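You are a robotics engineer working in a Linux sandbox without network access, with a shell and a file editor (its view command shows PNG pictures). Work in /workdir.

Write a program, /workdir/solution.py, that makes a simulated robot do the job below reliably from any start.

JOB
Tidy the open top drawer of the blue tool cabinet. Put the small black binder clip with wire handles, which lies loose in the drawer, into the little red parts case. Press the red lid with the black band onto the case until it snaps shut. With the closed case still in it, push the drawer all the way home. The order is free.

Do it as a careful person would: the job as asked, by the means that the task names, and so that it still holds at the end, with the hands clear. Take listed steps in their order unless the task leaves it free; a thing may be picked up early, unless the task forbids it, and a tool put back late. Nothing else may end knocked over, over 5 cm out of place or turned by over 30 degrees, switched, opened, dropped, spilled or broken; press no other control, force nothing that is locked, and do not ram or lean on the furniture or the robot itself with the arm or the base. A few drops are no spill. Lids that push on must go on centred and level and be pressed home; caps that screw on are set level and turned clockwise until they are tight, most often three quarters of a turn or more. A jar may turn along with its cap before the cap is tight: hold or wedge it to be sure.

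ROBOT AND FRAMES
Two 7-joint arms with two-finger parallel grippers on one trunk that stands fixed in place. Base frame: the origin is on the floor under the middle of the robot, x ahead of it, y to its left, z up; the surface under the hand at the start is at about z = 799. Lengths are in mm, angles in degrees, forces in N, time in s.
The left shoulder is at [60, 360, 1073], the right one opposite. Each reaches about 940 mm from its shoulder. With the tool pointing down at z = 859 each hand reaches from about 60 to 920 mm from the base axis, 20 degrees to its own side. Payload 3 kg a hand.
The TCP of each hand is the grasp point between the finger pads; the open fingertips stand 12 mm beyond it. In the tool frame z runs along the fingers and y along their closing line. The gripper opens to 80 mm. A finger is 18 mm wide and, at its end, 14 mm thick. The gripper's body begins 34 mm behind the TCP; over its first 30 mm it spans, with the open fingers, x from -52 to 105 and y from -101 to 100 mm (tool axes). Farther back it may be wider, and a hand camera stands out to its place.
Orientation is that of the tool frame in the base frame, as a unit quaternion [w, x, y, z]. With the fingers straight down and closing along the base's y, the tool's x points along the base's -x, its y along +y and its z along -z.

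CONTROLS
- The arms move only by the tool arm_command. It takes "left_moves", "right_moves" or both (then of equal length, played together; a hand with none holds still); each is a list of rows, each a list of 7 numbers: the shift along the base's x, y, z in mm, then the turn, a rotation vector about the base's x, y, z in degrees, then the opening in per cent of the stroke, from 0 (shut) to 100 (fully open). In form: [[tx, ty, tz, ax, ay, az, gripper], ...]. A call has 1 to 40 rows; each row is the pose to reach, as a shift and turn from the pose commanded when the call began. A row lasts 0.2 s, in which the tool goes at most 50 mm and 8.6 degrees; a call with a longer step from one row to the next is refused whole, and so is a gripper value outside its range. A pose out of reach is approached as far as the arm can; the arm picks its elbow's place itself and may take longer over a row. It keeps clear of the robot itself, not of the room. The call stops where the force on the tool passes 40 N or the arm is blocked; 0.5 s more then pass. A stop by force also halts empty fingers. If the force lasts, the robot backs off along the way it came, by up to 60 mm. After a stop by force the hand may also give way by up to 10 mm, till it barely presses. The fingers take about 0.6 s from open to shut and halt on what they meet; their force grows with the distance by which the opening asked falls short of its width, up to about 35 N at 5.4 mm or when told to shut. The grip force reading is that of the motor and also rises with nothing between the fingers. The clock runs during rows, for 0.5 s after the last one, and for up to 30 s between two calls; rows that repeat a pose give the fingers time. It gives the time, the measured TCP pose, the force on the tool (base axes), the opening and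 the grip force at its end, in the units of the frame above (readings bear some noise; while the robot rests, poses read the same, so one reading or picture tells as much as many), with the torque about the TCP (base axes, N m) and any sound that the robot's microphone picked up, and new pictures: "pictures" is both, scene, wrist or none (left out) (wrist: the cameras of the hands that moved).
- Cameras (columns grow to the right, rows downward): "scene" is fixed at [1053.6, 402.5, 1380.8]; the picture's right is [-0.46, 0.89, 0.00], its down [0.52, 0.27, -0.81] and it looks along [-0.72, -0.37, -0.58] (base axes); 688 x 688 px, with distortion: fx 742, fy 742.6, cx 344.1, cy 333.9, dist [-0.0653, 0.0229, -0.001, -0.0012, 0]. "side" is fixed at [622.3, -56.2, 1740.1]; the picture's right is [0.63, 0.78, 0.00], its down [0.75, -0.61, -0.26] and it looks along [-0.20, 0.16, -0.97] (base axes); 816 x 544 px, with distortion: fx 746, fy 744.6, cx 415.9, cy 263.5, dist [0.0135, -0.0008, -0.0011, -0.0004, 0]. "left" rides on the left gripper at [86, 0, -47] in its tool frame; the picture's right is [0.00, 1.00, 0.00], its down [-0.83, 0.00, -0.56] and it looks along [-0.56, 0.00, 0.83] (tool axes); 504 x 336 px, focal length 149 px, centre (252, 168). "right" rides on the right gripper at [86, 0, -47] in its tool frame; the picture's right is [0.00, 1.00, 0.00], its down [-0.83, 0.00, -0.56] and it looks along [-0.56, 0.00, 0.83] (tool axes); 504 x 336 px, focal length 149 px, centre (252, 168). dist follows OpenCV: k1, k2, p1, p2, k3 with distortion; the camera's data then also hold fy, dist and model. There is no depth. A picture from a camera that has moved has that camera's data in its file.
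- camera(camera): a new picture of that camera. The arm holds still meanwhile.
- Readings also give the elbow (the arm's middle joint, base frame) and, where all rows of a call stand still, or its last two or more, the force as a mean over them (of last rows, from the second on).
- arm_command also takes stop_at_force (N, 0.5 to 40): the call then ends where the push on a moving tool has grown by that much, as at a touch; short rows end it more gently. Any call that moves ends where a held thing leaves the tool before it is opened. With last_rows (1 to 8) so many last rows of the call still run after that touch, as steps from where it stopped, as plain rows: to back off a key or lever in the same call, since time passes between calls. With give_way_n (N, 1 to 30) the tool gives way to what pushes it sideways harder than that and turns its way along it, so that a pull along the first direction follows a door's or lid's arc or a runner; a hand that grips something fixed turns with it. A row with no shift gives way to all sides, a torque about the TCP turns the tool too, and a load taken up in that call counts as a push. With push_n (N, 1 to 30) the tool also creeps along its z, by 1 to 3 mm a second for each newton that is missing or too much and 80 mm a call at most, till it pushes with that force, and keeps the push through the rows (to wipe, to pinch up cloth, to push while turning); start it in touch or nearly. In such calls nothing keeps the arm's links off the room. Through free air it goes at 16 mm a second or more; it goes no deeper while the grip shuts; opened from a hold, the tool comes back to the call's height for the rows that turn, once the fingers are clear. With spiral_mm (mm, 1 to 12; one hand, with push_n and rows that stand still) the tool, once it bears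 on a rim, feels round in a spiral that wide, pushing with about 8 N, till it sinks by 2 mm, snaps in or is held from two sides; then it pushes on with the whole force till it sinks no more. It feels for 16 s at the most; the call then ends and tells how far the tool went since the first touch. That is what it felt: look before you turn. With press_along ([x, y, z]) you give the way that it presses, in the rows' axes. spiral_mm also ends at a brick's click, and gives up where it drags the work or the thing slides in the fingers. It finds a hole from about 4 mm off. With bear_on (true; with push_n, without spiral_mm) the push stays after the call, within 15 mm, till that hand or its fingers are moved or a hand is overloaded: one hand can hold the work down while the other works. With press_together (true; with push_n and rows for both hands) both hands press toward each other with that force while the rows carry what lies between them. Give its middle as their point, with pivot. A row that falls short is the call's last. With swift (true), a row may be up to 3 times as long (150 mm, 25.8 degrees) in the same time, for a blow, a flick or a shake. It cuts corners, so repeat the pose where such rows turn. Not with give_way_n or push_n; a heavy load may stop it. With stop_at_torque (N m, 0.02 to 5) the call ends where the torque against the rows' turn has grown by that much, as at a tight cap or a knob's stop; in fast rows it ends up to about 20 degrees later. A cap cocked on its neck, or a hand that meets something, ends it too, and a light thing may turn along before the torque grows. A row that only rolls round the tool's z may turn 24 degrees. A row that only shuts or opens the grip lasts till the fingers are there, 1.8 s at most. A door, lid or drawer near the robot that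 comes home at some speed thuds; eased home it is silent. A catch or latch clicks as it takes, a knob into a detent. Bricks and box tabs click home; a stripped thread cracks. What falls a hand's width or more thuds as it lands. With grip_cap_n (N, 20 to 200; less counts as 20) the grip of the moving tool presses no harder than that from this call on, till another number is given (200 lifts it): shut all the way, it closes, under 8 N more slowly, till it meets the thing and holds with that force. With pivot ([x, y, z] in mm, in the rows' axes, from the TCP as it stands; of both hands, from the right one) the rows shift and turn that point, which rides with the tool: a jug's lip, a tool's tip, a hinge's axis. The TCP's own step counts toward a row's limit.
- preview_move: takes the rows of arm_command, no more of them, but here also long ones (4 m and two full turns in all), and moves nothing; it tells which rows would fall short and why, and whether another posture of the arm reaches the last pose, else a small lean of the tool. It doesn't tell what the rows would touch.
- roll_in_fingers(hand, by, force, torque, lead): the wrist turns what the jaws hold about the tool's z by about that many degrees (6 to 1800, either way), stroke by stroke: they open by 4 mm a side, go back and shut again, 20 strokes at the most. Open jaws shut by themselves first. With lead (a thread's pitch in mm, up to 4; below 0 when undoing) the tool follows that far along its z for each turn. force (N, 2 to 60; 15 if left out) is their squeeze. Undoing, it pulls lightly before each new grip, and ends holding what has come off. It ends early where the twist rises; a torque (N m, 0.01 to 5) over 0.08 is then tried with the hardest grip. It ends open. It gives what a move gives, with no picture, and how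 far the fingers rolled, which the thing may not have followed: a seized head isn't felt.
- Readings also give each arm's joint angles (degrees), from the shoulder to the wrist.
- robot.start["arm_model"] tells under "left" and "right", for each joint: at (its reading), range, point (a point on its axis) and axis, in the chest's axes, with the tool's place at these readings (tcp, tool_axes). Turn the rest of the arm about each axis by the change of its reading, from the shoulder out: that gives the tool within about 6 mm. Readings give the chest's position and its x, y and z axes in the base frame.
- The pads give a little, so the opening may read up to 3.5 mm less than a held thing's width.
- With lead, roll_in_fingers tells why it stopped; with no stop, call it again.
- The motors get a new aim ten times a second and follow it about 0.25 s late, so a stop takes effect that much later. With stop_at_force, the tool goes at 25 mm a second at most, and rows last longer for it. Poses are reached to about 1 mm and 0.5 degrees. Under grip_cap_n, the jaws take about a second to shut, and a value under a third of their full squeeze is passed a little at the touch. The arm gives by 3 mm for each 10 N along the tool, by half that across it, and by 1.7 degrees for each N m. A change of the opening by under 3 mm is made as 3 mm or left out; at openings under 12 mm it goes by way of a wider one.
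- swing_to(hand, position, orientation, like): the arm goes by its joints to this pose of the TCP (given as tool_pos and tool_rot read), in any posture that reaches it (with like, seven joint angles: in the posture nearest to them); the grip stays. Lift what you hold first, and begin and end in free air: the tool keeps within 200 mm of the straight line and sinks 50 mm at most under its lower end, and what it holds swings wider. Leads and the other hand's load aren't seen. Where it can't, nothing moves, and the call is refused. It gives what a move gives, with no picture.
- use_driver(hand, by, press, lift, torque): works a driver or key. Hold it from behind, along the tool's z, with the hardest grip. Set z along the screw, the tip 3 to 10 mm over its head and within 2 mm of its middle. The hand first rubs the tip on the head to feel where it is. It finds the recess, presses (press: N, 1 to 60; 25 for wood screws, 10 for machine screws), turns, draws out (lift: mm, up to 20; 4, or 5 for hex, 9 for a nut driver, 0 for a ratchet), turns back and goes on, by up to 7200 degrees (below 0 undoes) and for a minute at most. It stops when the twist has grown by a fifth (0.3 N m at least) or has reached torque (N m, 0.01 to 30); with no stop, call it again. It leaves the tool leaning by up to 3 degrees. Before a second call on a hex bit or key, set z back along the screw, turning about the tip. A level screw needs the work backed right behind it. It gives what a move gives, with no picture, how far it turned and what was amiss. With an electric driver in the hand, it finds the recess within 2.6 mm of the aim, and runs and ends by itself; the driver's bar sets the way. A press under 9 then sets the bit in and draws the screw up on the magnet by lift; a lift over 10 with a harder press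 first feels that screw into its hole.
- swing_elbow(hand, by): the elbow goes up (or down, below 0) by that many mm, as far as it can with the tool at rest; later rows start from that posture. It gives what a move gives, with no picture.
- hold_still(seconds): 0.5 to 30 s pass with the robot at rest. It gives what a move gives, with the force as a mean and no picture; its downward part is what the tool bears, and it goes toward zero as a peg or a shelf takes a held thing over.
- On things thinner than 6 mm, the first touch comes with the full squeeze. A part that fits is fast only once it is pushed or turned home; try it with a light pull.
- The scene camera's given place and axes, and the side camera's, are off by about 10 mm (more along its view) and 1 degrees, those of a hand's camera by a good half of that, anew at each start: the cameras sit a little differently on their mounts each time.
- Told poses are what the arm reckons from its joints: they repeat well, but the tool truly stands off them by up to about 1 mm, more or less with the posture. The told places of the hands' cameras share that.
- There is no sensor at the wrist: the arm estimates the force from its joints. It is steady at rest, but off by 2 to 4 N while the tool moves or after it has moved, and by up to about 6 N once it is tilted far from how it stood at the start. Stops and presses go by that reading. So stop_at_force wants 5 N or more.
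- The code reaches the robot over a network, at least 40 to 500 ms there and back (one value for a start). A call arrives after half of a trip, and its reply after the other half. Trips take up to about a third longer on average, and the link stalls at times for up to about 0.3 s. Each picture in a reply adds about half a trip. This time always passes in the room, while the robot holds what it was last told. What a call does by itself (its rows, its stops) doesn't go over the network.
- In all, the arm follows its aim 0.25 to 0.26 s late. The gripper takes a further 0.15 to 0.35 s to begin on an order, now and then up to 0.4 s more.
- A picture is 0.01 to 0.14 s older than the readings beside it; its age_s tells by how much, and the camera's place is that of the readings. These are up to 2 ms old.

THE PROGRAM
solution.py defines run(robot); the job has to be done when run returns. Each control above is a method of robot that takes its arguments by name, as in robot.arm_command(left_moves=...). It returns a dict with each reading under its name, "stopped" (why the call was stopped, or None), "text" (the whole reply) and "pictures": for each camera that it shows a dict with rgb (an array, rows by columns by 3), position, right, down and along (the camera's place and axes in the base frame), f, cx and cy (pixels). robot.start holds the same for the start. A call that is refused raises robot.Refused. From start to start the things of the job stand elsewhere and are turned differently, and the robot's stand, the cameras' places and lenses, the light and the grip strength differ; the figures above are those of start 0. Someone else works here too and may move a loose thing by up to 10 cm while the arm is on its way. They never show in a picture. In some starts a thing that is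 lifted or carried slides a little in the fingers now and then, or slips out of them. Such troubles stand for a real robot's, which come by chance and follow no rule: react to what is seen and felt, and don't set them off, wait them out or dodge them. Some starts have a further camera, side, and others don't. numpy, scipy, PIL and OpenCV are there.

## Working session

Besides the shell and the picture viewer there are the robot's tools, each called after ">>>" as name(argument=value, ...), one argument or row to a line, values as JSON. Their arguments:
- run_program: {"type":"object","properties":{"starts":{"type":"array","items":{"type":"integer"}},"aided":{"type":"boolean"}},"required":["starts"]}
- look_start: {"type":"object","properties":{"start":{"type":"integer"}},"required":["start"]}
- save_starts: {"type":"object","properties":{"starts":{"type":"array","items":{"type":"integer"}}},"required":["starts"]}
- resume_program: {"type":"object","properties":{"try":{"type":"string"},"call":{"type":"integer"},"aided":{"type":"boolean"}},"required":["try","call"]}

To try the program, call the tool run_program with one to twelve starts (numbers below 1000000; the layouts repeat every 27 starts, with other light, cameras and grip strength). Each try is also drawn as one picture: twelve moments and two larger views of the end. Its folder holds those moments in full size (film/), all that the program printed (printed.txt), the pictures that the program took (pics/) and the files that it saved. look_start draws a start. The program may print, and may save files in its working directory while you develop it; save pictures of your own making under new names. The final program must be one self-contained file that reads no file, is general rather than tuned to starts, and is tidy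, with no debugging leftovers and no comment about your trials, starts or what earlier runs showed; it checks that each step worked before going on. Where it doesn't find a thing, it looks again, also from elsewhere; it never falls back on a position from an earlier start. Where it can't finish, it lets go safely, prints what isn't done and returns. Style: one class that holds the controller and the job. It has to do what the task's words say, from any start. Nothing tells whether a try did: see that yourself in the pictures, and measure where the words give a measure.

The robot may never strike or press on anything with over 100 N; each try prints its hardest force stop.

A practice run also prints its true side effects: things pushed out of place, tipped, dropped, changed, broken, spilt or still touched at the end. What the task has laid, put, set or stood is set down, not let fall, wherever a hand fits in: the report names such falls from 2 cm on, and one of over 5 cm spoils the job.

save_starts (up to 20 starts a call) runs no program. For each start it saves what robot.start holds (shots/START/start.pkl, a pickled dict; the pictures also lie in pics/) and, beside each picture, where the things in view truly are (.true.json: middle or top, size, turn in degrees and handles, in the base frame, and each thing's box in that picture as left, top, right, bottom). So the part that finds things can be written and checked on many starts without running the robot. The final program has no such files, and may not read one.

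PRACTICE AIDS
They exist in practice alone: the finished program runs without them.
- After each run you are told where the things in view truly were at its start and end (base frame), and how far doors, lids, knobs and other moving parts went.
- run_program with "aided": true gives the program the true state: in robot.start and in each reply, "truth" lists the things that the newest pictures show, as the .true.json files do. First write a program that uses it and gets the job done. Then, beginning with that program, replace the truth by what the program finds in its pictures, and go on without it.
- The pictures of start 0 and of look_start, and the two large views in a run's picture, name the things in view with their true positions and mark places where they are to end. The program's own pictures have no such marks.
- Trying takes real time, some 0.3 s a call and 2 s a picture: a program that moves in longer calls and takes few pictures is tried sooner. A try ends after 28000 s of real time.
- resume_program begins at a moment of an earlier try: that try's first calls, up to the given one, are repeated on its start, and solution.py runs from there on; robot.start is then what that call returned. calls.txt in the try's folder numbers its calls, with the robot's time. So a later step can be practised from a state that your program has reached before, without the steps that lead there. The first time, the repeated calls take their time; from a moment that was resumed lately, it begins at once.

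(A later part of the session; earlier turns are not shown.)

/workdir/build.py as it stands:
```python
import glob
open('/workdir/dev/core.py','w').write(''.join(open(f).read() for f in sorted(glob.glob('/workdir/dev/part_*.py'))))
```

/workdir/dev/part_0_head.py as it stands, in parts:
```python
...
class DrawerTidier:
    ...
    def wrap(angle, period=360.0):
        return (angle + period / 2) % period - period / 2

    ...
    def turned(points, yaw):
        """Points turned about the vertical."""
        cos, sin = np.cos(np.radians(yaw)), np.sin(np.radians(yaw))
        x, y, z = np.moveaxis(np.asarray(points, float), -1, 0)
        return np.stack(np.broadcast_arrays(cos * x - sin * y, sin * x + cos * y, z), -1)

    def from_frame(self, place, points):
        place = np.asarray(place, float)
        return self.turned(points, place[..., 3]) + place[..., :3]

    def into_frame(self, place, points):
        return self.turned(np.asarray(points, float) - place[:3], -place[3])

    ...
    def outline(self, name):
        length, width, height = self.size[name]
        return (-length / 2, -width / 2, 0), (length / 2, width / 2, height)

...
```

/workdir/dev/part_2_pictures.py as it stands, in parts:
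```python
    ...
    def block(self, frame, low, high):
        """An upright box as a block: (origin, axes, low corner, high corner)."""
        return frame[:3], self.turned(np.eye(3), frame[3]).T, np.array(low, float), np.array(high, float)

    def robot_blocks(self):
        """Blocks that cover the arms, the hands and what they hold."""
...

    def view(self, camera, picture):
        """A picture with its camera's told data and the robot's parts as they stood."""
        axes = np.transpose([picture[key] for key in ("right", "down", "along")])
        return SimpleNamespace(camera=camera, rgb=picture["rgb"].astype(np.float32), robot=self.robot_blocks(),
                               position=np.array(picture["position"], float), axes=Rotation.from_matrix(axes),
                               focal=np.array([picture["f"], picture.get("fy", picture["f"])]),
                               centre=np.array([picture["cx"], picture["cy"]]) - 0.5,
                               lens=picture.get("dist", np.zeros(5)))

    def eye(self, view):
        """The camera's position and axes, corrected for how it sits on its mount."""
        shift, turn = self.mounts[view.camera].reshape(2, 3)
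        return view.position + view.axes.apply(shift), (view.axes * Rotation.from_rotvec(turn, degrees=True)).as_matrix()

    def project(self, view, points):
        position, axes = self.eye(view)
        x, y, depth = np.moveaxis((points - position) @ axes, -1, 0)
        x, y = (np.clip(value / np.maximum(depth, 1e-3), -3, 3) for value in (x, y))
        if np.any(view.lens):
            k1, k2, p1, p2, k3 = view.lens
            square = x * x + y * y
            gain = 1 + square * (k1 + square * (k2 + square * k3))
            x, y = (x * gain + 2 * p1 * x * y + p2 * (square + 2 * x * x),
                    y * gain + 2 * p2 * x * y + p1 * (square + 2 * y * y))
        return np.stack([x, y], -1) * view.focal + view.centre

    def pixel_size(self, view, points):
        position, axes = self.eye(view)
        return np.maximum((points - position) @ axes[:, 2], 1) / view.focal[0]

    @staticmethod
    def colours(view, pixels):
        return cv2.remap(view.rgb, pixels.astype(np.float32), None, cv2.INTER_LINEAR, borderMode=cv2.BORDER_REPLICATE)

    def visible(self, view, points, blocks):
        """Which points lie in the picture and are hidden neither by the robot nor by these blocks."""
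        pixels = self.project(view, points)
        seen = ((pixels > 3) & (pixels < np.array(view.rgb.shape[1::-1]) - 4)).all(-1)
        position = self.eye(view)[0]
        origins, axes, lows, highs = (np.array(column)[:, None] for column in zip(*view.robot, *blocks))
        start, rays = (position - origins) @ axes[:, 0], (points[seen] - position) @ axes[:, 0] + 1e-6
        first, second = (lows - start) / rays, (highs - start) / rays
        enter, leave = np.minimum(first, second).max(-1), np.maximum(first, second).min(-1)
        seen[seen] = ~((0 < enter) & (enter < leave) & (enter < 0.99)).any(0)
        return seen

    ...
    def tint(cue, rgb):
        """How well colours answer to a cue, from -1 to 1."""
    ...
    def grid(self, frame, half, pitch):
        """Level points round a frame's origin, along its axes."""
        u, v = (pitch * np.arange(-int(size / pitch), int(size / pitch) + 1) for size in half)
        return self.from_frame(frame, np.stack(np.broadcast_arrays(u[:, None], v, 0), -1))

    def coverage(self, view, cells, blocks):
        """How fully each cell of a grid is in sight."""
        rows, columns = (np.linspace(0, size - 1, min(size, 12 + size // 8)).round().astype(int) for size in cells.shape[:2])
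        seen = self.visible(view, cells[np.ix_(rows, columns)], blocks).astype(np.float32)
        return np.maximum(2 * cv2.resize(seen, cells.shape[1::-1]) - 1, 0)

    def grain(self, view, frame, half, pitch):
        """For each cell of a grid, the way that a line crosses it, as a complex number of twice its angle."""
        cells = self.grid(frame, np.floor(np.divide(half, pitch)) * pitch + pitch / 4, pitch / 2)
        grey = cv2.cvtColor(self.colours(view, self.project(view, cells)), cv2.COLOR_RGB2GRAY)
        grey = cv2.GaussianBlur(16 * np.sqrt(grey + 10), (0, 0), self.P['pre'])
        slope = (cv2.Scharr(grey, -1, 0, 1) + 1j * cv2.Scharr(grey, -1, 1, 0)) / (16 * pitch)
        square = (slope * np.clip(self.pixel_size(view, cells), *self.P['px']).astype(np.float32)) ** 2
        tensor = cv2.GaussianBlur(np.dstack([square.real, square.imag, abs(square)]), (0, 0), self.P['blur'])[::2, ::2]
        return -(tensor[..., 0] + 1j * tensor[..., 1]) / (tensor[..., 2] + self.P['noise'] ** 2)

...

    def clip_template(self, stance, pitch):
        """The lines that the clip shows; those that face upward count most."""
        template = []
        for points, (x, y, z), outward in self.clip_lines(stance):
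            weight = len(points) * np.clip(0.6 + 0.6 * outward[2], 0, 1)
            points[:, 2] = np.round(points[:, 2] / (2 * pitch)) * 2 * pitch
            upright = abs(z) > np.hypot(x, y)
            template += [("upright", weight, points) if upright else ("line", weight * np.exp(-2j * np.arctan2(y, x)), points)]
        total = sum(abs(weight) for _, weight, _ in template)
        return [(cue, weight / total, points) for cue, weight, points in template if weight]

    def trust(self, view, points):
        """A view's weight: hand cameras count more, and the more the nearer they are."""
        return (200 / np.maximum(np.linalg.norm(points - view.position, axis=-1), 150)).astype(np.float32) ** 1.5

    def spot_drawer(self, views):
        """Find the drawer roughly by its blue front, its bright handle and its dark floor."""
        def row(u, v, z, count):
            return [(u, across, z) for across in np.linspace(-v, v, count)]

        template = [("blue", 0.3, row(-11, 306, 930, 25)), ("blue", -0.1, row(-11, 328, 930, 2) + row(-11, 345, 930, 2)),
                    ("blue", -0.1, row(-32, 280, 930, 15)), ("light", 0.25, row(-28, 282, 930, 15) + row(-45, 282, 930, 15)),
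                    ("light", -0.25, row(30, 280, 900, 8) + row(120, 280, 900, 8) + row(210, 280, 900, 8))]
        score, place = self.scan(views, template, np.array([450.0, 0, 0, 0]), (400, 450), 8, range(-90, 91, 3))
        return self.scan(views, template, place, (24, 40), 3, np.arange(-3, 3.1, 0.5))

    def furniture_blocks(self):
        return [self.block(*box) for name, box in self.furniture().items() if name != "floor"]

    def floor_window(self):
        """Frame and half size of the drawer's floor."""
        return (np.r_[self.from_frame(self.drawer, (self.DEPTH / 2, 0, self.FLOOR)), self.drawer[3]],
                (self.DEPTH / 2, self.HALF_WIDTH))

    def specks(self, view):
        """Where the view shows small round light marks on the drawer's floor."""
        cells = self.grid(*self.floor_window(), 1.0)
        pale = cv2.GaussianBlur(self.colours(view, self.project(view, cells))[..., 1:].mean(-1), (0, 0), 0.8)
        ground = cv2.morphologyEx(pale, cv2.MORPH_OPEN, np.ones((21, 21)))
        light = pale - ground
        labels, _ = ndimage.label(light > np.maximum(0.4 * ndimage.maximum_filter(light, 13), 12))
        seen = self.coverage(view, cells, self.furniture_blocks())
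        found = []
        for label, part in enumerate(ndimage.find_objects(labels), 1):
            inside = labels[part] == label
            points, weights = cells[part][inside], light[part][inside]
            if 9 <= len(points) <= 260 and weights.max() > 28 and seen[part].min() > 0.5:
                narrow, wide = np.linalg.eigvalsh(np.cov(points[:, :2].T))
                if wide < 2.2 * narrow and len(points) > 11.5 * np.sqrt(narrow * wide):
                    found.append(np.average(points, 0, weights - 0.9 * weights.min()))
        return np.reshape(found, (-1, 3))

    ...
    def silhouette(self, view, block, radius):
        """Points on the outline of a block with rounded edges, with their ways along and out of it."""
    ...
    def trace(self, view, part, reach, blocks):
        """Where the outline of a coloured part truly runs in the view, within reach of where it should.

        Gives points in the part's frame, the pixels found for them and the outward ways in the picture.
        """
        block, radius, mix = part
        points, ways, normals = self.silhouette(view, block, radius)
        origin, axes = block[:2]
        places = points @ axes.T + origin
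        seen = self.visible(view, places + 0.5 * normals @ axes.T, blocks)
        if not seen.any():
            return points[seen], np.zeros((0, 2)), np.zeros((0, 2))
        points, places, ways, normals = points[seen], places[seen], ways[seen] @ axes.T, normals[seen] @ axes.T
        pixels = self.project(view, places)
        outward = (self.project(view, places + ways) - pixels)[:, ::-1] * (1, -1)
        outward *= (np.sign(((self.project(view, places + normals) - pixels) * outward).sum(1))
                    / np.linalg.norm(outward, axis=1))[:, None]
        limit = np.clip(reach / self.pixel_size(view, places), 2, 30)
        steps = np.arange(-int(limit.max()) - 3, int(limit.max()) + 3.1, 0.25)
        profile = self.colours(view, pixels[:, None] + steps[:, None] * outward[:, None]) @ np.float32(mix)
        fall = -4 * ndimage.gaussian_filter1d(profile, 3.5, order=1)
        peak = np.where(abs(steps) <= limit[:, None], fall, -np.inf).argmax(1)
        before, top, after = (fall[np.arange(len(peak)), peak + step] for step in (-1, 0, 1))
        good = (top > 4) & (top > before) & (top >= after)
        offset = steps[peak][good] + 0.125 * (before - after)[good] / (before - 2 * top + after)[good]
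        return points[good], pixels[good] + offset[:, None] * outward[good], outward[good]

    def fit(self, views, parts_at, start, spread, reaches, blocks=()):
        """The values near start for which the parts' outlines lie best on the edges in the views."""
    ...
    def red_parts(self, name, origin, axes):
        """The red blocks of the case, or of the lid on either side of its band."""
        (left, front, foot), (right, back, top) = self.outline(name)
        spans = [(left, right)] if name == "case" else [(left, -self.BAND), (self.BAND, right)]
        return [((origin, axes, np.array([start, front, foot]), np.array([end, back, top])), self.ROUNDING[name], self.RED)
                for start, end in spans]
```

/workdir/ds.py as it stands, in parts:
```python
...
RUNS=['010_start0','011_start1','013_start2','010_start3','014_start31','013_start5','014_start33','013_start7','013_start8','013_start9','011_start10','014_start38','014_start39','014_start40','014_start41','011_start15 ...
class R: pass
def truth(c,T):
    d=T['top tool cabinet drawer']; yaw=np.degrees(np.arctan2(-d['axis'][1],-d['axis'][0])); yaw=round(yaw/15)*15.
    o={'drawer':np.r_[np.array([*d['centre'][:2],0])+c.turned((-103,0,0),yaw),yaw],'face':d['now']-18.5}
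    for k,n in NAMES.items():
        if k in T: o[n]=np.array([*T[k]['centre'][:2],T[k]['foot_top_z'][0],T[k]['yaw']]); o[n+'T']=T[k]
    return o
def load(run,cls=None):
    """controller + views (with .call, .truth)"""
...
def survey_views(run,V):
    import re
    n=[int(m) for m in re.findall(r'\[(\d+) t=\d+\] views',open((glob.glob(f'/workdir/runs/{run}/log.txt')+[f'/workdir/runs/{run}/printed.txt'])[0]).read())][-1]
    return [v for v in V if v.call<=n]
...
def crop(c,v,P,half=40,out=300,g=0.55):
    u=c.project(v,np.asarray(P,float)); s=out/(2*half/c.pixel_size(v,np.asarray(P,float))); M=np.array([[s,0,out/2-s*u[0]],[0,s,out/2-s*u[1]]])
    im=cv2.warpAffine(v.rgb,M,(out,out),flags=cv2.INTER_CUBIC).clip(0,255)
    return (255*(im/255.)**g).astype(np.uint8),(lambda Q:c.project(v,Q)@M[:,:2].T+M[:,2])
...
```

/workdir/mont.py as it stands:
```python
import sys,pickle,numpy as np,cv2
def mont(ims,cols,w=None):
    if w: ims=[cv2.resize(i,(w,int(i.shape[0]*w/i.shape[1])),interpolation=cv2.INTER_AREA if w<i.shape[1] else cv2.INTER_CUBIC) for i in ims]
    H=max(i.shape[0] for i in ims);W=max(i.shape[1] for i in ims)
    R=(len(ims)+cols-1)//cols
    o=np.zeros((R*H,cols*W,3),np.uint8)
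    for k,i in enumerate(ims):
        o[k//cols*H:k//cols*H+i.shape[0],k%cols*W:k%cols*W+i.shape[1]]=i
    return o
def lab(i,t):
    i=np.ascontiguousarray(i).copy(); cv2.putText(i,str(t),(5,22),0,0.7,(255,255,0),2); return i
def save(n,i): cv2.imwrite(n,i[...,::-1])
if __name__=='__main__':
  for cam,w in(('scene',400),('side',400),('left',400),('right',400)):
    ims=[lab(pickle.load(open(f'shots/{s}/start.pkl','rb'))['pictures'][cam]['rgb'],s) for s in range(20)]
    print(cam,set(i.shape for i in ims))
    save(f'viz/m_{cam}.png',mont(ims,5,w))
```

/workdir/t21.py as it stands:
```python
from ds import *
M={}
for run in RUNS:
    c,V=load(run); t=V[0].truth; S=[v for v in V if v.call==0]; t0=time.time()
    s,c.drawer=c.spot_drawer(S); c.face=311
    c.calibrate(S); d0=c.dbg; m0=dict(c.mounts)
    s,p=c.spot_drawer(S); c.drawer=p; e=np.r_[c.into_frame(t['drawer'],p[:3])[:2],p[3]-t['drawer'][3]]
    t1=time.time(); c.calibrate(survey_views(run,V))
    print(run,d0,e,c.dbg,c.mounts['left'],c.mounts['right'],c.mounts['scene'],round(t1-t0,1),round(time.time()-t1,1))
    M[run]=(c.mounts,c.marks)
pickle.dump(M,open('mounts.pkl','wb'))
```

View /workdir/viz/a.png

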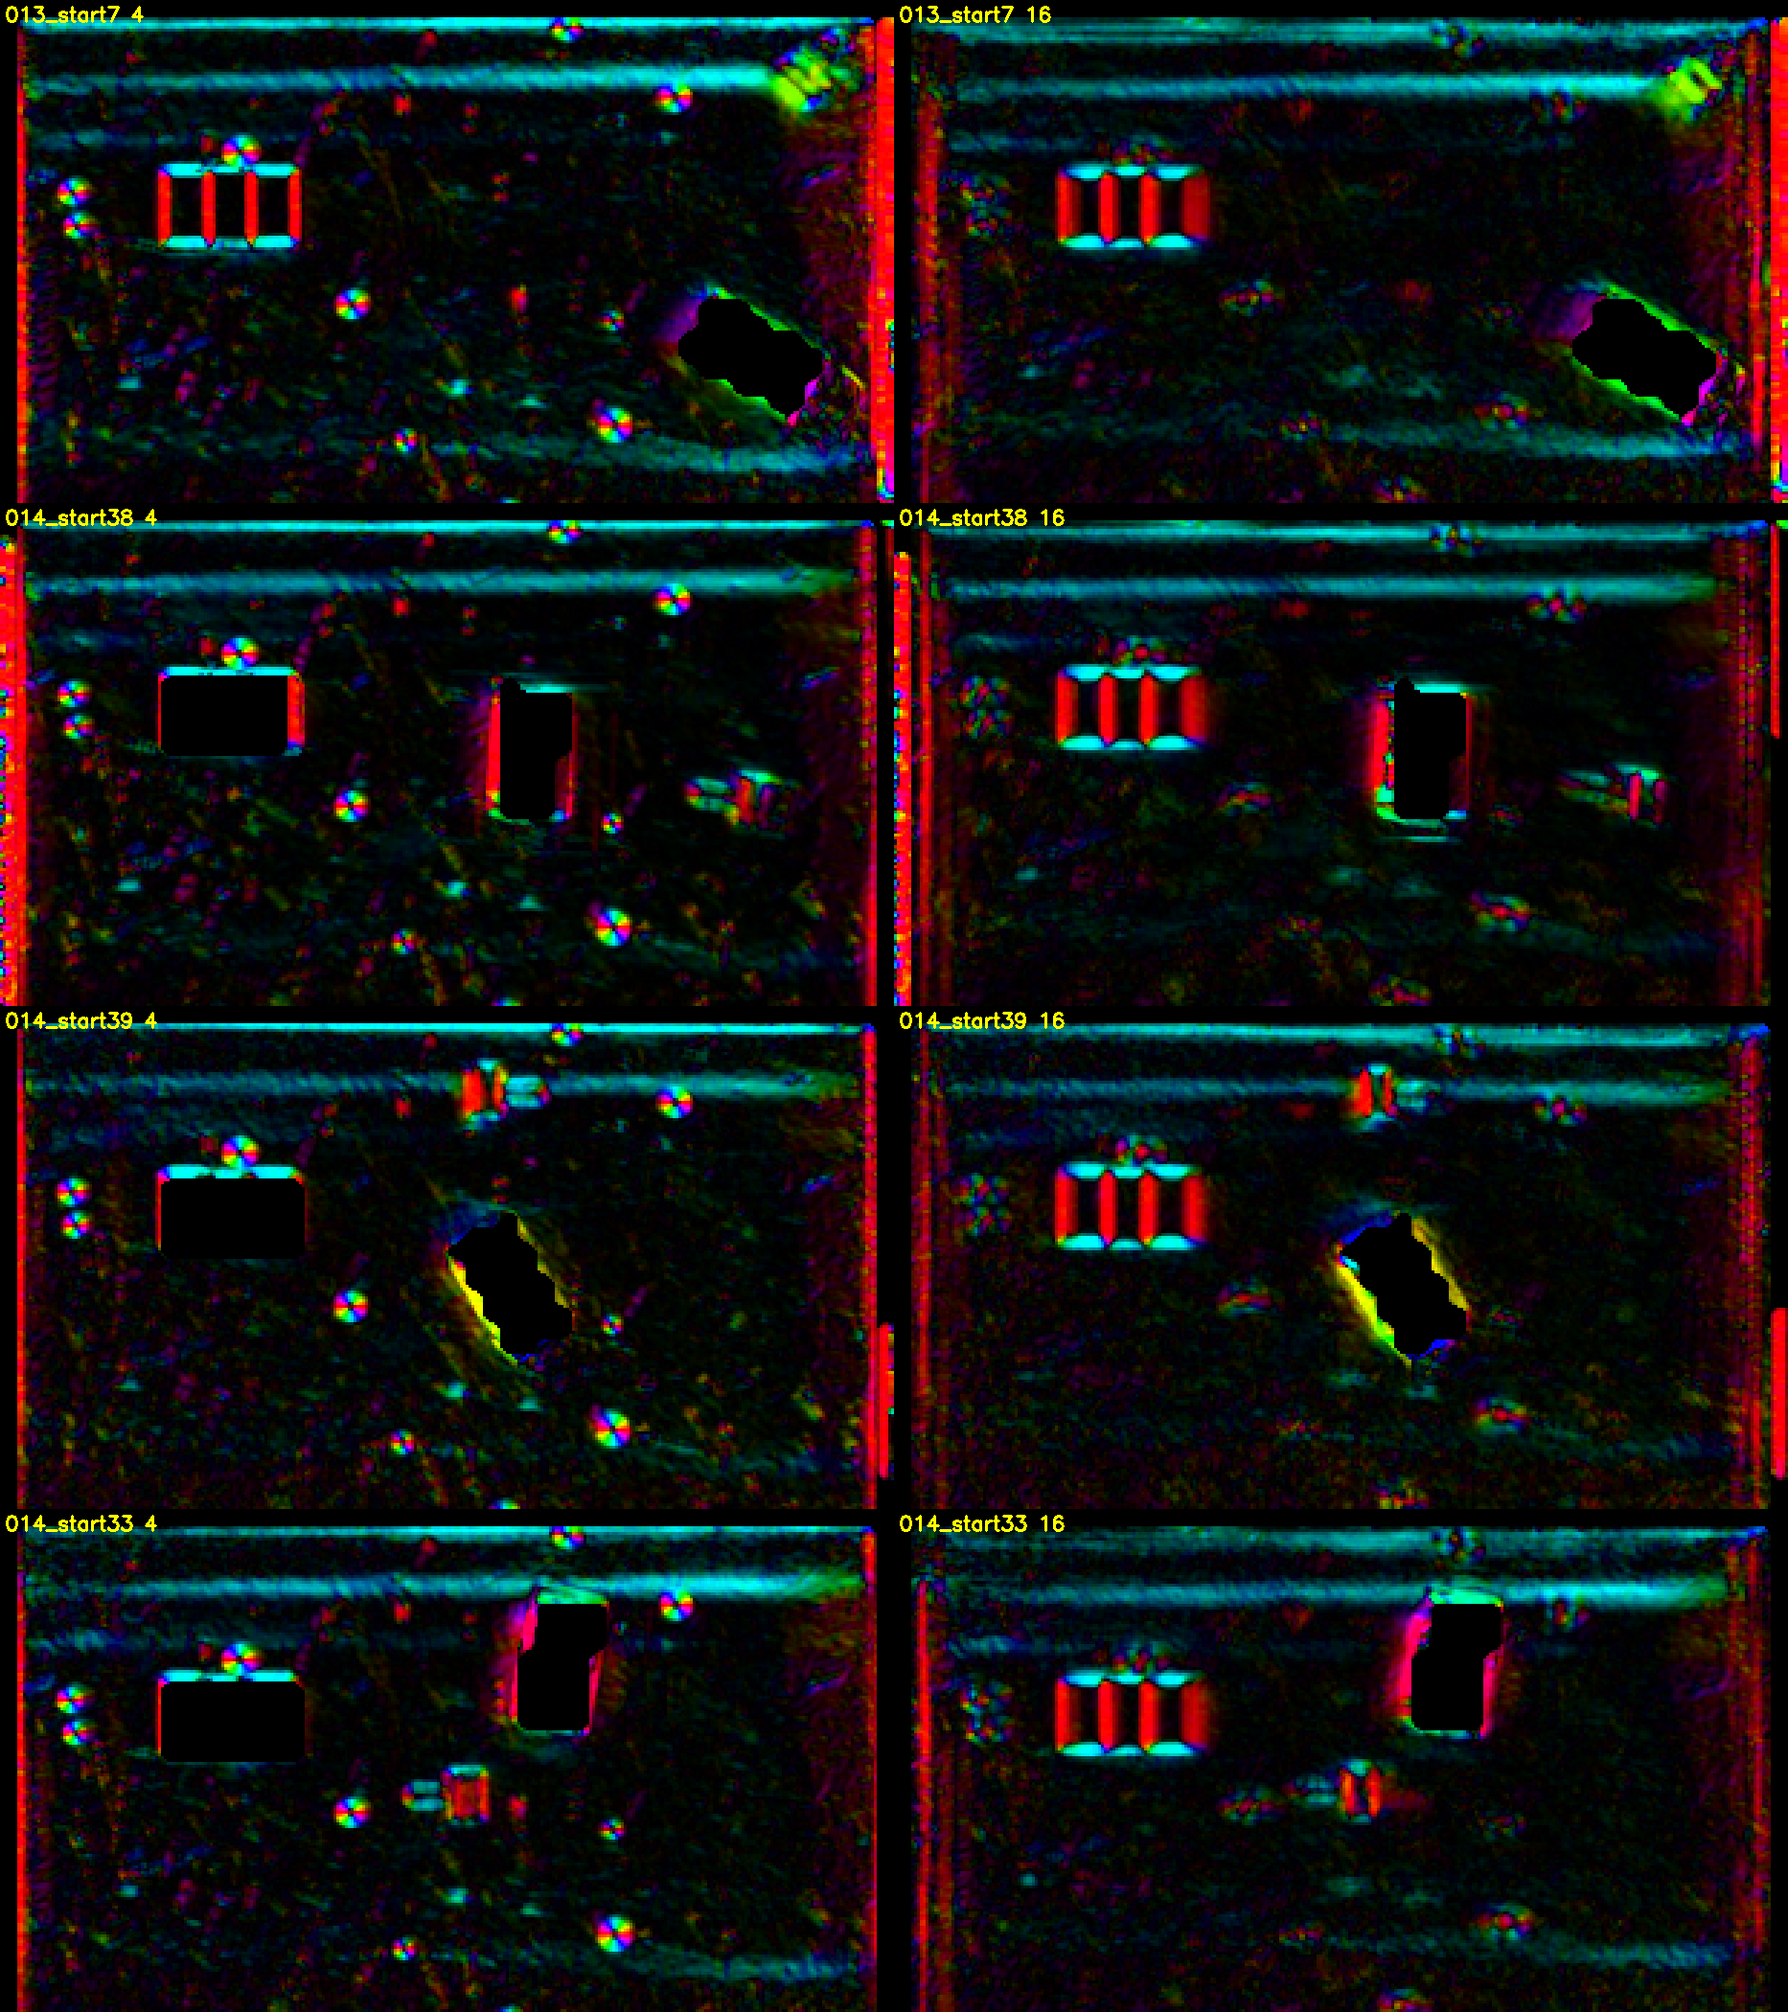

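```bash
cd /workdir && python3 - <<'E'
s=open('dev/part_2_pictures.py').read()
def swap(s,a,b,new):
    i=s.index(a); j=s.index(b,i+1); return s[:i]+new+s[j:]
s=swap(s,'    def view(self','    def eye(self','''    def view(self, camera, picture):
        """A picture without lens distortion, with its camera's told data and the robot's parts as they stood."""
        lens = np.array([(picture["f"], 0, picture["cx"] - 0.5),
                         (0, picture.get("fy", picture["f"]), picture["cy"] - 0.5), (0, 0, 1)])
        rgb = cv2.undistort(picture["rgb"].astype(np.float32), lens, np.array(picture.get("dist", np.zeros(5))))
        axes = Rotation.from_matrix(np.transpose([picture[key] for key in ("right", "down", "along")]))
        return SimpleNamespace(camera=camera, rgb=rgb, lens=lens, position=np.array(picture["position"], float),
                               axes=axes, robot=self.robot_blocks())

''')
s=swap(s,'    def project(self','    def pixel_size','''    def project(self, view, points):
        position, axes = self.eye(view)
        rays = (points - position) @ axes @ view.lens.T
        return rays[..., :2] / np.maximum(rays[..., 2:], 1e-3)

''')
s=s.replace('view.focal[0]','view.lens[0, 0]')
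s=swap(s,'    @staticmethod\n    def colours','    def visible','''    def top_view(self, view, cells, fine=1):
        """The picture laid onto a level grid, with fine by fine pixels for each cell."""
        position, axes = self.eye(view)
        plane = np.c_[(cells[0, 1] - cells[0, 0]) / fine, (cells[1, 0] - cells[0, 0]) / fine, cells[0, 0] - position]
        return cv2.warpPerspective(view.rgb, view.lens @ axes.T @ plane, (fine * cells.shape[1], fine * len(cells)),
                                   flags=cv2.INTER_LINEAR | cv2.WARP_INVERSE_MAP, borderMode=cv2.BORDER_REPLICATE)

''')
s=s.replace('self.colours(view, self.project(view, cells))[..., 1:]','self.top_view(view, cells)[..., 1:]')
s=s.replace('profile = self.colours(view, pixels[:, None] + steps[:, None] * outward[:, None]) @ np.float32(mix)','''samples = np.float32(pixels[:, None] + steps[:, None] * outward[:, None])
        profile = cv2.remap(view.rgb, samples, None, cv2.INTER_LINEAR, borderMode=cv2.BORDER_REPLICATE) @ mix''')
s=swap(s,'    def grain','    def clip_template','''    def grain(self, view, cells):
        """How lines cross a grid's cells, as complex numbers of twice their angle, and where red things are not."""
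        pitch = np.linalg.norm(cells[0, 1] - cells[0, 0])
        rgb = self.top_view(view, cells, 2)
        grey = cv2.GaussianBlur(16 * np.sqrt(cv2.cvtColor(rgb, cv2.COLOR_RGB2GRAY) + 10), (0, 0), self.P['pre'])
        if self.P['hp']: grey = grey - self.P['hp']*cv2.GaussianBlur(grey, (0, 0), self.P['hs']*2/pitch)
        du, dv = (cv2.Scharr(grey, -1, *order) / (16 * pitch) for order in ((0, 1), (1, 0)))
        uu, uv, vv = (cv2.GaussianBlur(part, (0, 0), self.P['blur'])[::2, ::2] for part in (du * du, du * dv, dv * dv))
        noise = self.P['noise'] / np.clip(self.pixel_size(view, cells), *self.P['px']).astype(np.float32)
        red = cv2.morphologyEx(np.uint8(self.tint("red", rgb[::2, ::2]) > 0.9), cv2.MORPH_OPEN, np.ones((int(5 / pitch),) * 2))
        red = cv2.erode(cv2.dilate(red, np.ones((2 * int(24 / pitch) + 1,) * 2)), np.ones((2 * int(18 / pitch) + 1,) * 2))
        return (vv - uu - 2j * uv) / (uu + vv + noise ** 2), 1 - red

    P = dict(blur=1.2, noise=4, pre=0.8, px=(0.8, 2.5), w0=0.05, hp=0, hs=3, med=1, sur=0, ss=6)

    def layer(self, views, cue, cells, blocks):
        """What the views, taken together, say for a cue at each cell of a level grid."""
        total, weights = np.zeros((2, *cells.shape[:2]), np.float32)
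        for view in views:
            weight = self.coverage(view, cells, blocks)
            if not weight.any():
                continue
            if cue in ("line", "upright"):
                evidence, clear = self.grain(view, cells)
                weight *= clear
            else:
                evidence = self.tint(cue, self.top_view(view, cells))
            if cue == "upright":
                steps = np.c_[cells[1, 0] - cells[0, 0], cells[0, 1] - cells[0, 0]]
                rays = cells - self.eye(view)[0]
                u, v = np.moveaxis(rays @ steps / np.linalg.norm(steps[:, 0]), -1, 0)
                evidence = np.float32((evidence * (u - 1j * v) ** 2).real / (u * u + v * v + (rays[..., 2] / 5) ** 2))
            total, weights = total + weight * evidence, weights + weight
        layer = total / (weights + self.P['w0'])
        if cue == "line" and self.P['med'] and len(cells) > 100:
            layer -= (np.minimum(ndimage.median_filter(layer.real, (1, 41)), 0) + np.maximum(ndimage.median_filter(layer.real, (41, 1)), 0))
        if cue == "line" and self.P['sur']:
            layer -= self.P['sur'] * ndimage.gaussian_filter(layer, self.P['ss'] / np.linalg.norm(cells[0, 1] - cells[0, 0]))
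        return layer

    def scan(self, views, template, frame, half, pitch, yaws, blocks=()):
        """Slide and turn a template over a level window. Gives the best score and its place.

        The template's entries are (cue, weight, points). The yaws count from the window's.
        """
        cues, weights, points = zip(*[(cue, weight / len(points), point)
                                      for cue, weight, points in template for point in points])
        points = np.array(points, float)
        reach = int(np.linalg.norm(points[:, :2], axis=1).max() / pitch) + 2
        cells = self.grid(frame, np.add(half, reach * pitch), pitch)
        rows, columns = np.array(cells.shape[:2]) - 2 * reach
        layers = {(cue, z): self.layer(views, cue, cells + (0, 0, z), blocks) for cue, z in set(zip(cues, points[:, 2]))}
        best = (-np.inf, None)
        self.vol = []
        for yaw in yaws:
            corners = (self.turned(points, yaw)[:, :2] / pitch).round().astype(int) + reach
            spin = {"line": np.exp(-2j * np.radians(yaw))}
            scores = sum(np.real(np.complex64(weight * spin.get(cue, 1)) * layers[cue, z][i:i + rows, j:j + columns])
                         for cue, weight, z, (i, j) in zip(cues, weights, points[:, 2], corners))
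            self.vol.append(scores)
            i, j = np.unravel_index(scores.argmax(), scores.shape)
            if scores[i, j] > best[0]:
                best = (scores[i, j], np.r_[cells[i + reach, j + reach], frame[3] + yaw])
        self.cells = cells[reach:-reach, reach:-reach]
        return best

''')
s=swap(s,'    def coverage','    def grain','''    def coverage(self, view, cells, blocks):
        """A view's weight at each cell of a grid: nothing where it is hidden, and the more the nearer it is."""
        rows, columns = (np.linspace(0, size - 1, min(size, 12 + size // 8)).round().astype(int) for size in cells.shape[:2])
        points = cells[np.ix_(rows, columns)]
        nearness = (200 / np.maximum(np.linalg.norm(points - view.position, axis=-1), 150)) ** 1.5
        return cv2.resize(np.float32(nearness * self.visible(view, points, blocks)), cells.shape[1::-1])

''')
s=swap(s,'    def trust','    def spot_drawer','')
s=s.replace('seen = self.coverage(view, cells, self.furniture_blocks())\n','')
s=s.replace('                found = []','        found = []').replace(' and seen[part].min() > 0.5','')
s=s.replace('''        return np.reshape(found, (-1, 3))''','''        found = np.reshape(found, (-1, 3))
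        rims = found[:, None] + self.turned((6, 0, 0), np.arange(0, 360, 90))
        return found[self.visible(view, rims, self.furniture_blocks()).all(1)]''')
open('dev/part_2_pictures.py','w').write(s)
E
python3 build.py; cat > t28.py <<'E'
from ds import *
from multiprocessing import Pool
cv2.setNumThreads(1)
M=pickle.load(open('mounts.pkl','rb')); PS=eval(sys.argv[1])
def job(run):
    c,V=load(run); t=V[0].truth; S=survey_views(run,V); t0=time.time()
    c.mounts,c.marks=M[run]; c.drawer=t['drawer']; c.face=t['face']
    T=S[-1].truth; S=[v for v in S if all(np.allclose(v.truth[n],T[n],atol=1.5) for n in('clip','case'))]
    B=c.furniture_blocks(); out=[]
    near=min((v for v in S if v.camera in c.HANDS and c.visible(v,T['clip'][None,:3]+[0,0,5],B)[0]),key=lambda v:c.pixel_size(v,T['clip'][:3]))
    for P in PS:
      c.P=DrawerTidier.P|P; r=[]
      for vs in (S,[near,[v for v in S if v.camera=='scene'][-1]]):
        t0=time.time(); s,p=c.scan(vs,c.clip_template('lying',2),*c.floor_window(),2,range(0,360,10),B); vol=np.array(c.vol)
        d=np.linalg.norm((c.cells-T['clip'][:3])[...,:2],axis=-1); u=c.into_frame(c.drawer,c.cells); ok=(u[...,0]>12)&(abs(u[...,1])<288)
        dy=abs(c.wrap(np.arange(0,360,10)+c.drawer[3]-T['clip'][3]))
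        bg=vol.max(0)*((d>50)&ok); k=np.unravel_index(bg.argmax(),bg.shape)
        r+=[vol[dy<15][:,d<5].max(),vol[dy>35][:,d<50].max(),bg.max(),*u[k][:2],time.time()-t0]
      out.append(r)
    return out
with Pool(2) as p: R=np.array(p.map(job,RUNS))
np.set_printoptions(precision=2)
if len(PS)==1:
    for run,r in zip(RUNS,R[:,0]): print(run,'%.2f %.2f %.2f (%.0f %.0f) %.1f | %.2f %.2f %.2f (%.0f %.0f) %.1f'%tuple(r))
for P,r in zip(PS,R.transpose(1,0,2)):
    print(P,*['true %.2f/%.2f rot-ratio %.2f/%.2f bg-ratio %.2f/%.2f bgmax %.2f |'%(x[0].mean(),x[0].min(),(x[1]/x[0]).mean(),(x[1]/x[0]).max(),(x[2]/x[0]).mean(),(x[2]/x[0]).max(),x[2].max()) for x in (r[:,:3].T,r[:,6:9].T)])
E
OMP_NUM_THREADS=1 python3 t28.py '[{}]'
```

```text
010_start0 0.42 0.19 0.18 (217 160) 3.4 | 0.41 0.25 0.13 (218 164) 0.9
011_start1 0.38 0.24 0.17 (129 -154) 3.2 | 0.49 0.40 0.12 (293 110) 0.8
013_start2 0.48 0.25 0.12 (94 -162) 3.9 | 0.64 0.33 0.15 (70 20) 0.8
010_start3 0.39 0.27 0.11 (88 -162) 5.0 | 0.48 0.44 0.15 (288 100) 1.0
014_start31 0.36 0.21 0.13 (236 -138) 3.9 | 0.54 0.25 0.16 (290 130) 0.8
013_start5 0.39 0.20 0.16 (222 -216) 3.9 | 0.33 0.28 0.13 (56 178) 0.9
014_start33 0.35 0.21 0.11 (95 -162) 4.1 | 0.38 0.26 0.13 (39 158) 1.0
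013_start7 0.30 0.22 0.19 (67 222) 3.9 | 0.36 0.28 0.18 (132 -254) 0.8
013_start8 0.37 0.22 0.17 (84 258) 3.5 | 0.47 0.29 0.15 (208 -70) 1.0
013_start9 0.41 0.19 0.19 (50 200) 3.9 | 0.39 0.27 0.13 (217 166) 1.0
011_start10 0.48 0.21 0.18 (210 12) 3.6 | 0.42 0.23 0.18 (206 8) 0.8
014_start38 0.26 0.14 0.13 (95 -162) 3.9 | 0.27 0.16 0.16 (374 -132) 1.0
014_start39 0.44 0.34 0.19 (209 40) 4.2 | 0.52 0.36 0.16 (288 102) 1.0
014_start40 0.40 0.25 0.14 (258 132) 4.1 | 0.39 0.29 0.17 (262 72) 1.0
014_start41 0.40 0.23 0.18 (168 42) 4.4 | 0.36 0.26 0.13 (203 114) 1.0
011_start15 0.33 0.22 0.17 (189 216) 3.3 | 0.20 0.18 0.17 (134 -254) 1.0
014_start43 0.47 0.29 0.12 (91 -164) 4.2 | 0.38 0.24 0.14 (133 -262) 1.0
013_start17 0.40 0.23 0.13 (95 -162) 4.4 | 0.25 0.16 0.14 (342 32) 1.1
014_start45 0.36 0.20 0.20 (160 160) 4.3 | 0.26 0.25 0.19 (100 -130) 0.7
011_start19 0.39 0.23 0.12 (178 52) 4.0 | 0.31 0.22 0.13 (25 88) 1.1
{} true 0.39/0.26 rot-ratio 0.59/0.78 bg-ratio 0.41/0.62 bgmax 0.20 | true 0.39/0.20 rot-ratio 0.70/0.94 bg-ratio 0.42/0.84 bgmax 0.19 |
```

```bash
cd /workdir && OMP_NUM_THREADS=1 python3 t28.py '[dict(hp=1),dict(hp=1,hs=2,noise=2.5),dict(hp=.8,noise=2.5),dict(sur=.7),dict(noise=2.5),dict(noise=6),dict(blur=.8),dict(w0=.2)]'
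```

```text
{'hp': 1} true 0.35/0.22 rot-ratio 0.56/0.83 bg-ratio 0.38/0.62 bgmax 0.17 | true 0.36/0.18 rot-ratio 0.67/0.98 bg-ratio 0.40/0.83 bgmax 0.17 |
{'hp': 1, 'hs': 2, 'noise': 2.5} true 0.38/0.24 rot-ratio 0.55/0.82 bg-ratio 0.37/0.58 bgmax 0.18 | true 0.40/0.21 rot-ratio 0.65/0.94 bg-ratio 0.38/0.71 bgmax 0.17 |
{'hp': 0.8, 'noise': 2.5} true 0.42/0.29 rot-ratio 0.56/0.82 bg-ratio 0.37/0.59 bgmax 0.21 | true 0.44/0.22 rot-ratio 0.66/0.93 bg-ratio 0.40/0.84 bgmax 0.20 |
{'sur': 0.7} true 0.30/0.20 rot-ratio 0.59/0.77 bg-ratio 0.44/0.61 bgmax 0.16 | true 0.31/0.16 rot-ratio 0.72/1.04 bg-ratio 0.48/0.95 bgmax 0.17 |
{'noise': 2.5} true 0.44/0.32 rot-ratio 0.58/0.79 bg-ratio 0.39/0.63 bgmax 0.21 | true 0.45/0.23 rot-ratio 0.68/0.87 bg-ratio 0.41/0.83 bgmax 0.21 |
{'noise': 6} true 0.33/0.19 rot-ratio 0.61/0.78 bg-ratio 0.45/0.65 bgmax 0.19 | true 0.32/0.16 rot-ratio 0.73/1.03 bg-ratio 0.46/0.92 bgmax 0.18 |
{'blur': 0.8} true 0.39/0.25 rot-ratio 0.58/0.80 bg-ratio 0.41/0.63 bgmax 0.20 | true 0.40/0.20 rot-ratio 0.70/0.94 bg-ratio 0.42/0.88 bgmax 0.19 |
{'w0': 0.2} true 0.38/0.25 rot-ratio 0.59/0.78 bg-ratio 0.38/0.63 bgmax 0.18 | true 0.34/0.15 rot-ratio 0.71/0.95 bg-ratio 0.41/0.87 bgmax 0.17 |
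```

```bash
cd /workdir && sed -i "s/P = dict(blur=1.2, noise=4, pre=0.8, px=(0.8, 2.5), w0=0.05, hp=0, hs=3/P = dict(blur=1.2, noise=2.2, pre=0.8, px=(0.8, 2.5), w0=0.1, hp=1, hs=2/" dev/part_2_pictures.py && python3 build.py && OMP_NUM_THREADS=1 python3 t21.py >/dev/null && cat > t30.py <<'E'
from ds import *
from collections import defaultdict
M=pickle.load(open('mounts.pkl','rb')); D=defaultdict(list); E=defaultdict(list); o=[]
for run in RUNS:
    c,V=load(run); t=V[0].truth; c.mounts,c.marks=M[run]; c.drawer=t['drawer']; c.face=t['face']; B=c.furniture_blocks()
    for v in V:
      if v.camera not in c.HANDS or v.truth['lid'][2]>801 or v.truth['case'][2]>801 or v.truth['face']<305: continue
      for n in('case','lid'):
        T=v.truth[n]; P=c.from_frame(T,np.array(list(product(*zip(*c.outline(n))))))
        if c.pixel_size(v,T[:3])>1.3 or not c.visible(v,P,B).all() or v.truth['clip'][2]>810: continue
        f=lambda x:c.red_parts(n,*c.block(np.r_[x[:2],799,x[2]],0,0)[:2])
        x=c.fit([v],f,T[[0,1,3]],(10,10,10),(4,2),B); eye=c.eye(v)[0]; br=np.degrees(np.arctan2(*(T[:2]-eye[:2])[::-1]))
        E[n].append([*c.turned(np.r_[x[:2]-T[:2],0],-br)[:2],x[2]-T[3]])
        for k,part in enumerate(f(x)):
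            P,px,ow=c.trace(v,part,2,B); O,A,lo,hi=part[0]; W=P@A.T+O; r=((px-c.project(v,W))*ow).sum(1)
            s=np.array([c.pixel_size(v,w) for w in W])
            for p,e,si in zip(P,r,s):
                key=''.join(('B' if (n=='lid' and a==0 and abs(p[0])<20) else 'xy'[a] if a<2 else 'z-' if p[2]<5 else 'z+') for a in range(3) if min(p[a]-lo[a],hi[a]-p[a])<c.ROUNDING[n]+.01)
                D[n,key].append((e,e*si))
        if len(o)<24 and c.pixel_size(v,T[:3])<.9 and len(E[n])%3==0:
            im,g=crop(c,v,T[:3]+[0,0,c.size[n][2]/2],half=70,out=320,g=.8)
            for part in f(x):
                P=c.silhouette(v,part[0],part[1])[0]
                for p in g(P@part[0][1].T+part[0][0]): cv2.circle(im,tuple((p*16).round().astype(int)),16,(0,255,0),-1,cv2.LINE_AA,4)
            o.append(im)
np.set_printoptions(precision=2)
for n in E: print(n,len(E[n]),np.mean(E[n],0),np.std(E[n],0))
for k in sorted(D): a=np.array(D[k]); print(k,len(a),np.median(a,0),np.median(abs(a-np.median(a,0)),0))
save('viz/a.png',mont(o,6))
E
python3 t30.py
```

```text
case 133 [0.36 0.21 0.45] [0.63 0.65 0.51]
lid 68 [0.62 0.18 0.02] [1.01 1.21 0.32]
('case', 'xy') 634 [-0.51 -0.41] [0.33 0.3 ]
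('case', 'xz+') 1833 [-0.05 -0.04] [0.45 0.35]
('case', 'xz-') 266 [0.15 0.16] [0.25 0.24]
('case', 'yz+') 3644 [0.31 0.22] [0.29 0.24]
('case', 'yz-') 464 [0.07 0.06] [0.28 0.25]
('lid', 'By') 115 [-0.34 -0.38] [0.37 0.44]
('lid', 'Bz+') 449 [-0.45 -0.51] [0.54 0.55]
('lid', 'Bz-') 123 [-0.65 -0.85] [0.27 0.34]
('lid', 'xy') 140 [-0.04 -0.04] [0.58 0.49]
('lid', 'xz+') 237 [-0.21 -0.22] [0.4  0.43]
('lid', 'xz-') 383 [-0.13 -0.1 ] [0.14 0.11]
('lid', 'yz+') 628 [-0.17 -0.14] [0.23 0.2 ]
('lid', 'yz-') 124 [-0.01 -0.01] [0.12 0.13]
```

View /workdir/viz/a.png

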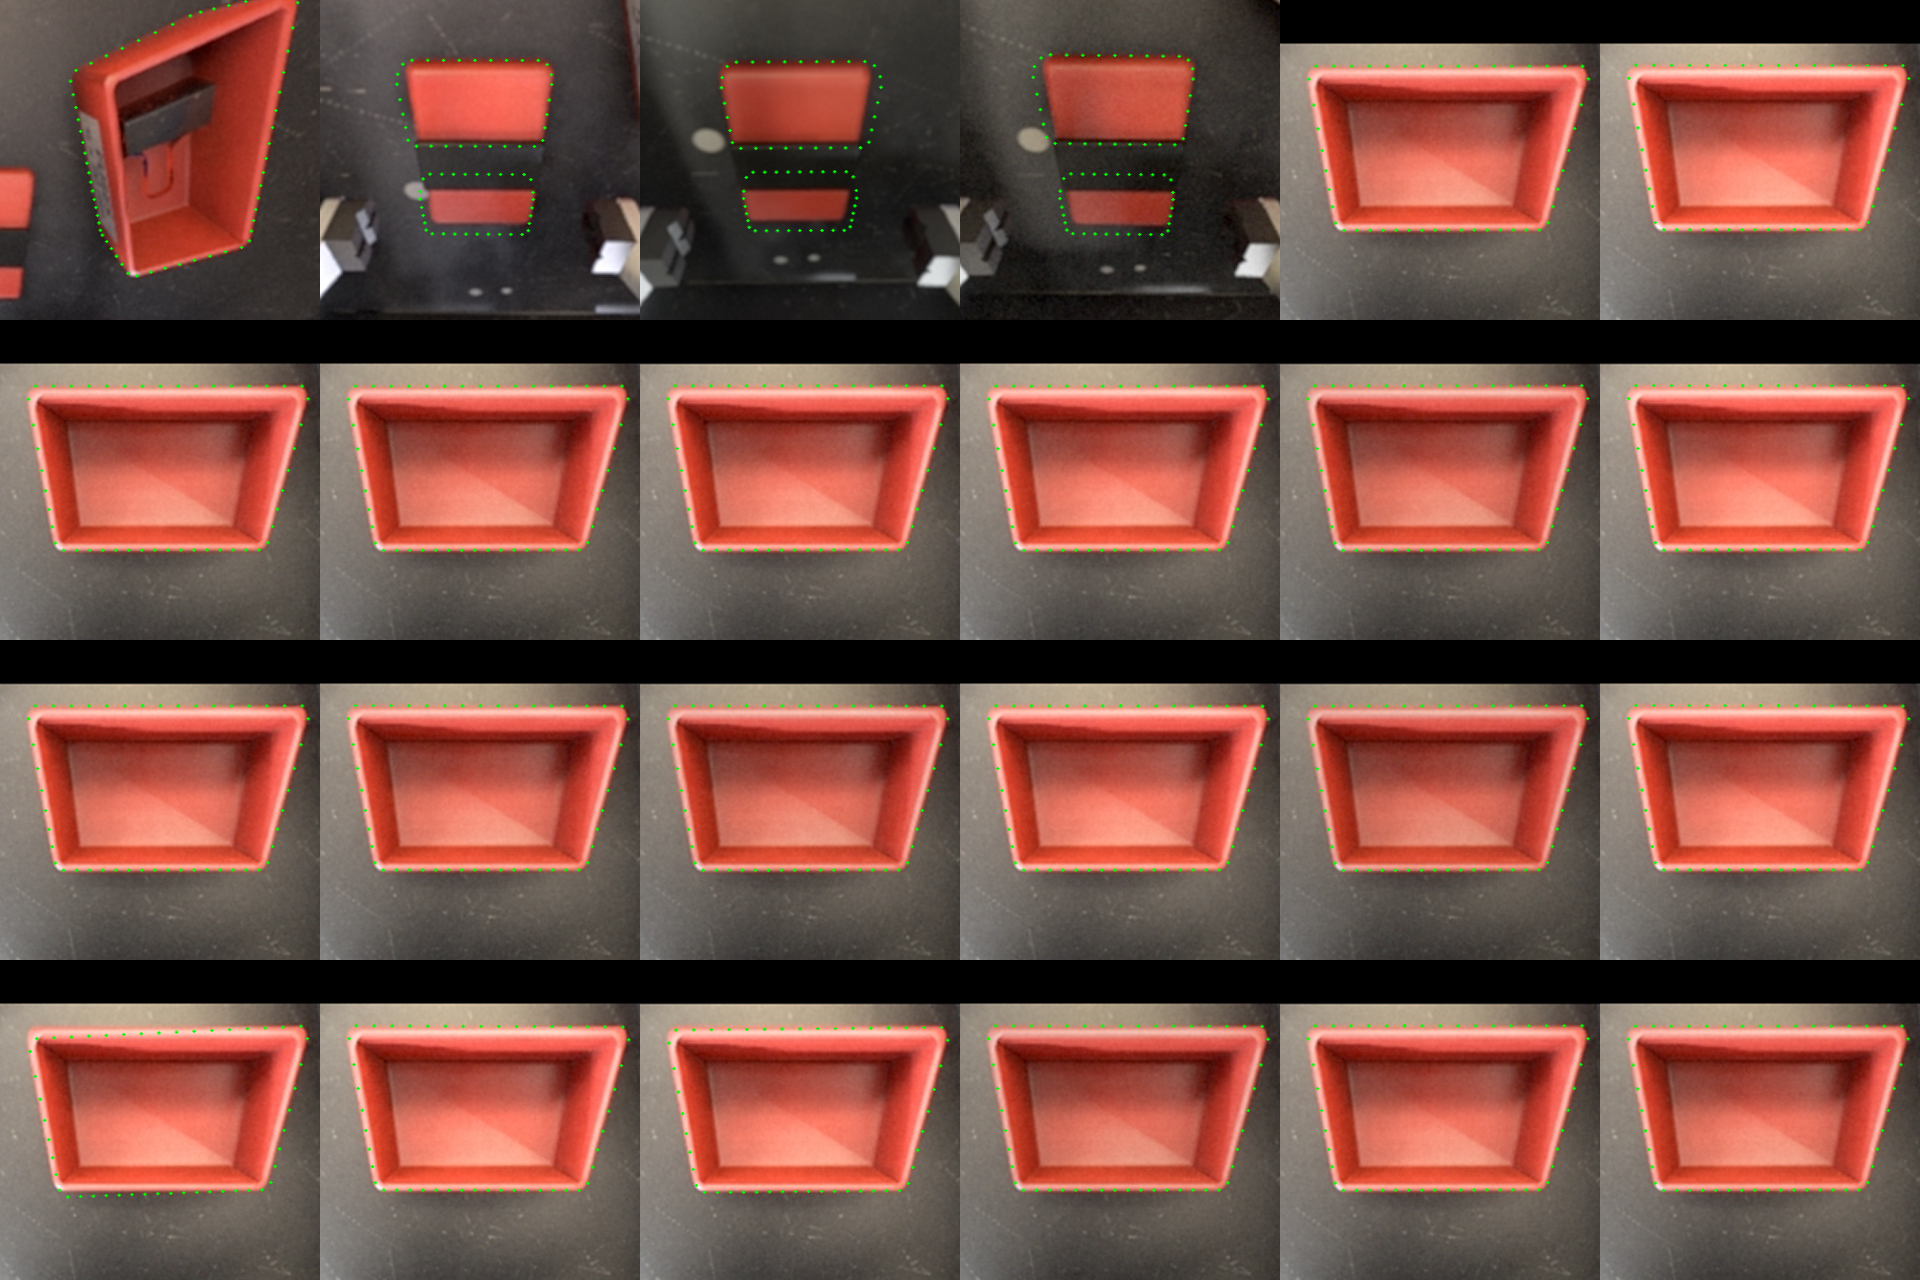

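```bash
cd /workdir && cat > t31.py <<'E'
from ds import *
M=pickle.load(open('mounts.pkl','rb')); o=[]; G=[]
for run in RUNS:
    c,V=load(run); t=V[0].truth; c.mounts,c.marks=M[run]; c.drawer=t['drawer']; c.face=t['face']; B=c.furniture_blocks()
    for v in V:
        T=v.truth['lid']
        if v.camera in c.HANDS and v.truth['face']>305 and c.visible(v,T[None,:3]+[0,0,16],B)[0]:
            e=c.into_frame(T,c.eye(v)[0]); G.append((c.pixel_size(v,T[:3]),abs(e[1])/np.linalg.norm(e),T[2],lab(crop(c,v,T[:3]+[0,0,7],half=60,out=470,g=.6)[0],f'{run[9:]} {v.call} z{T[2]:.0f}')))
o=[g[-1] for g in sorted([g for g in G if g[1]>.5],key=lambda g:g[0])[:4]]+[g[-1] for g in sorted([g for g in G if g[2]<801 and g[1]<.2],key=lambda g:g[0])[:4]]+[g[-1] for g in sorted([g for g in G if g[2]>850],key=lambda g:g[0])[:8:2]]+[g[-1] for g in sorted([g for g in G if 830<g[2]<845],key=lambda g:g[0])[:8:2]]
save('viz/a.png',mont(o,4))
E
python3 t31.py
```

```text
(no output)
```

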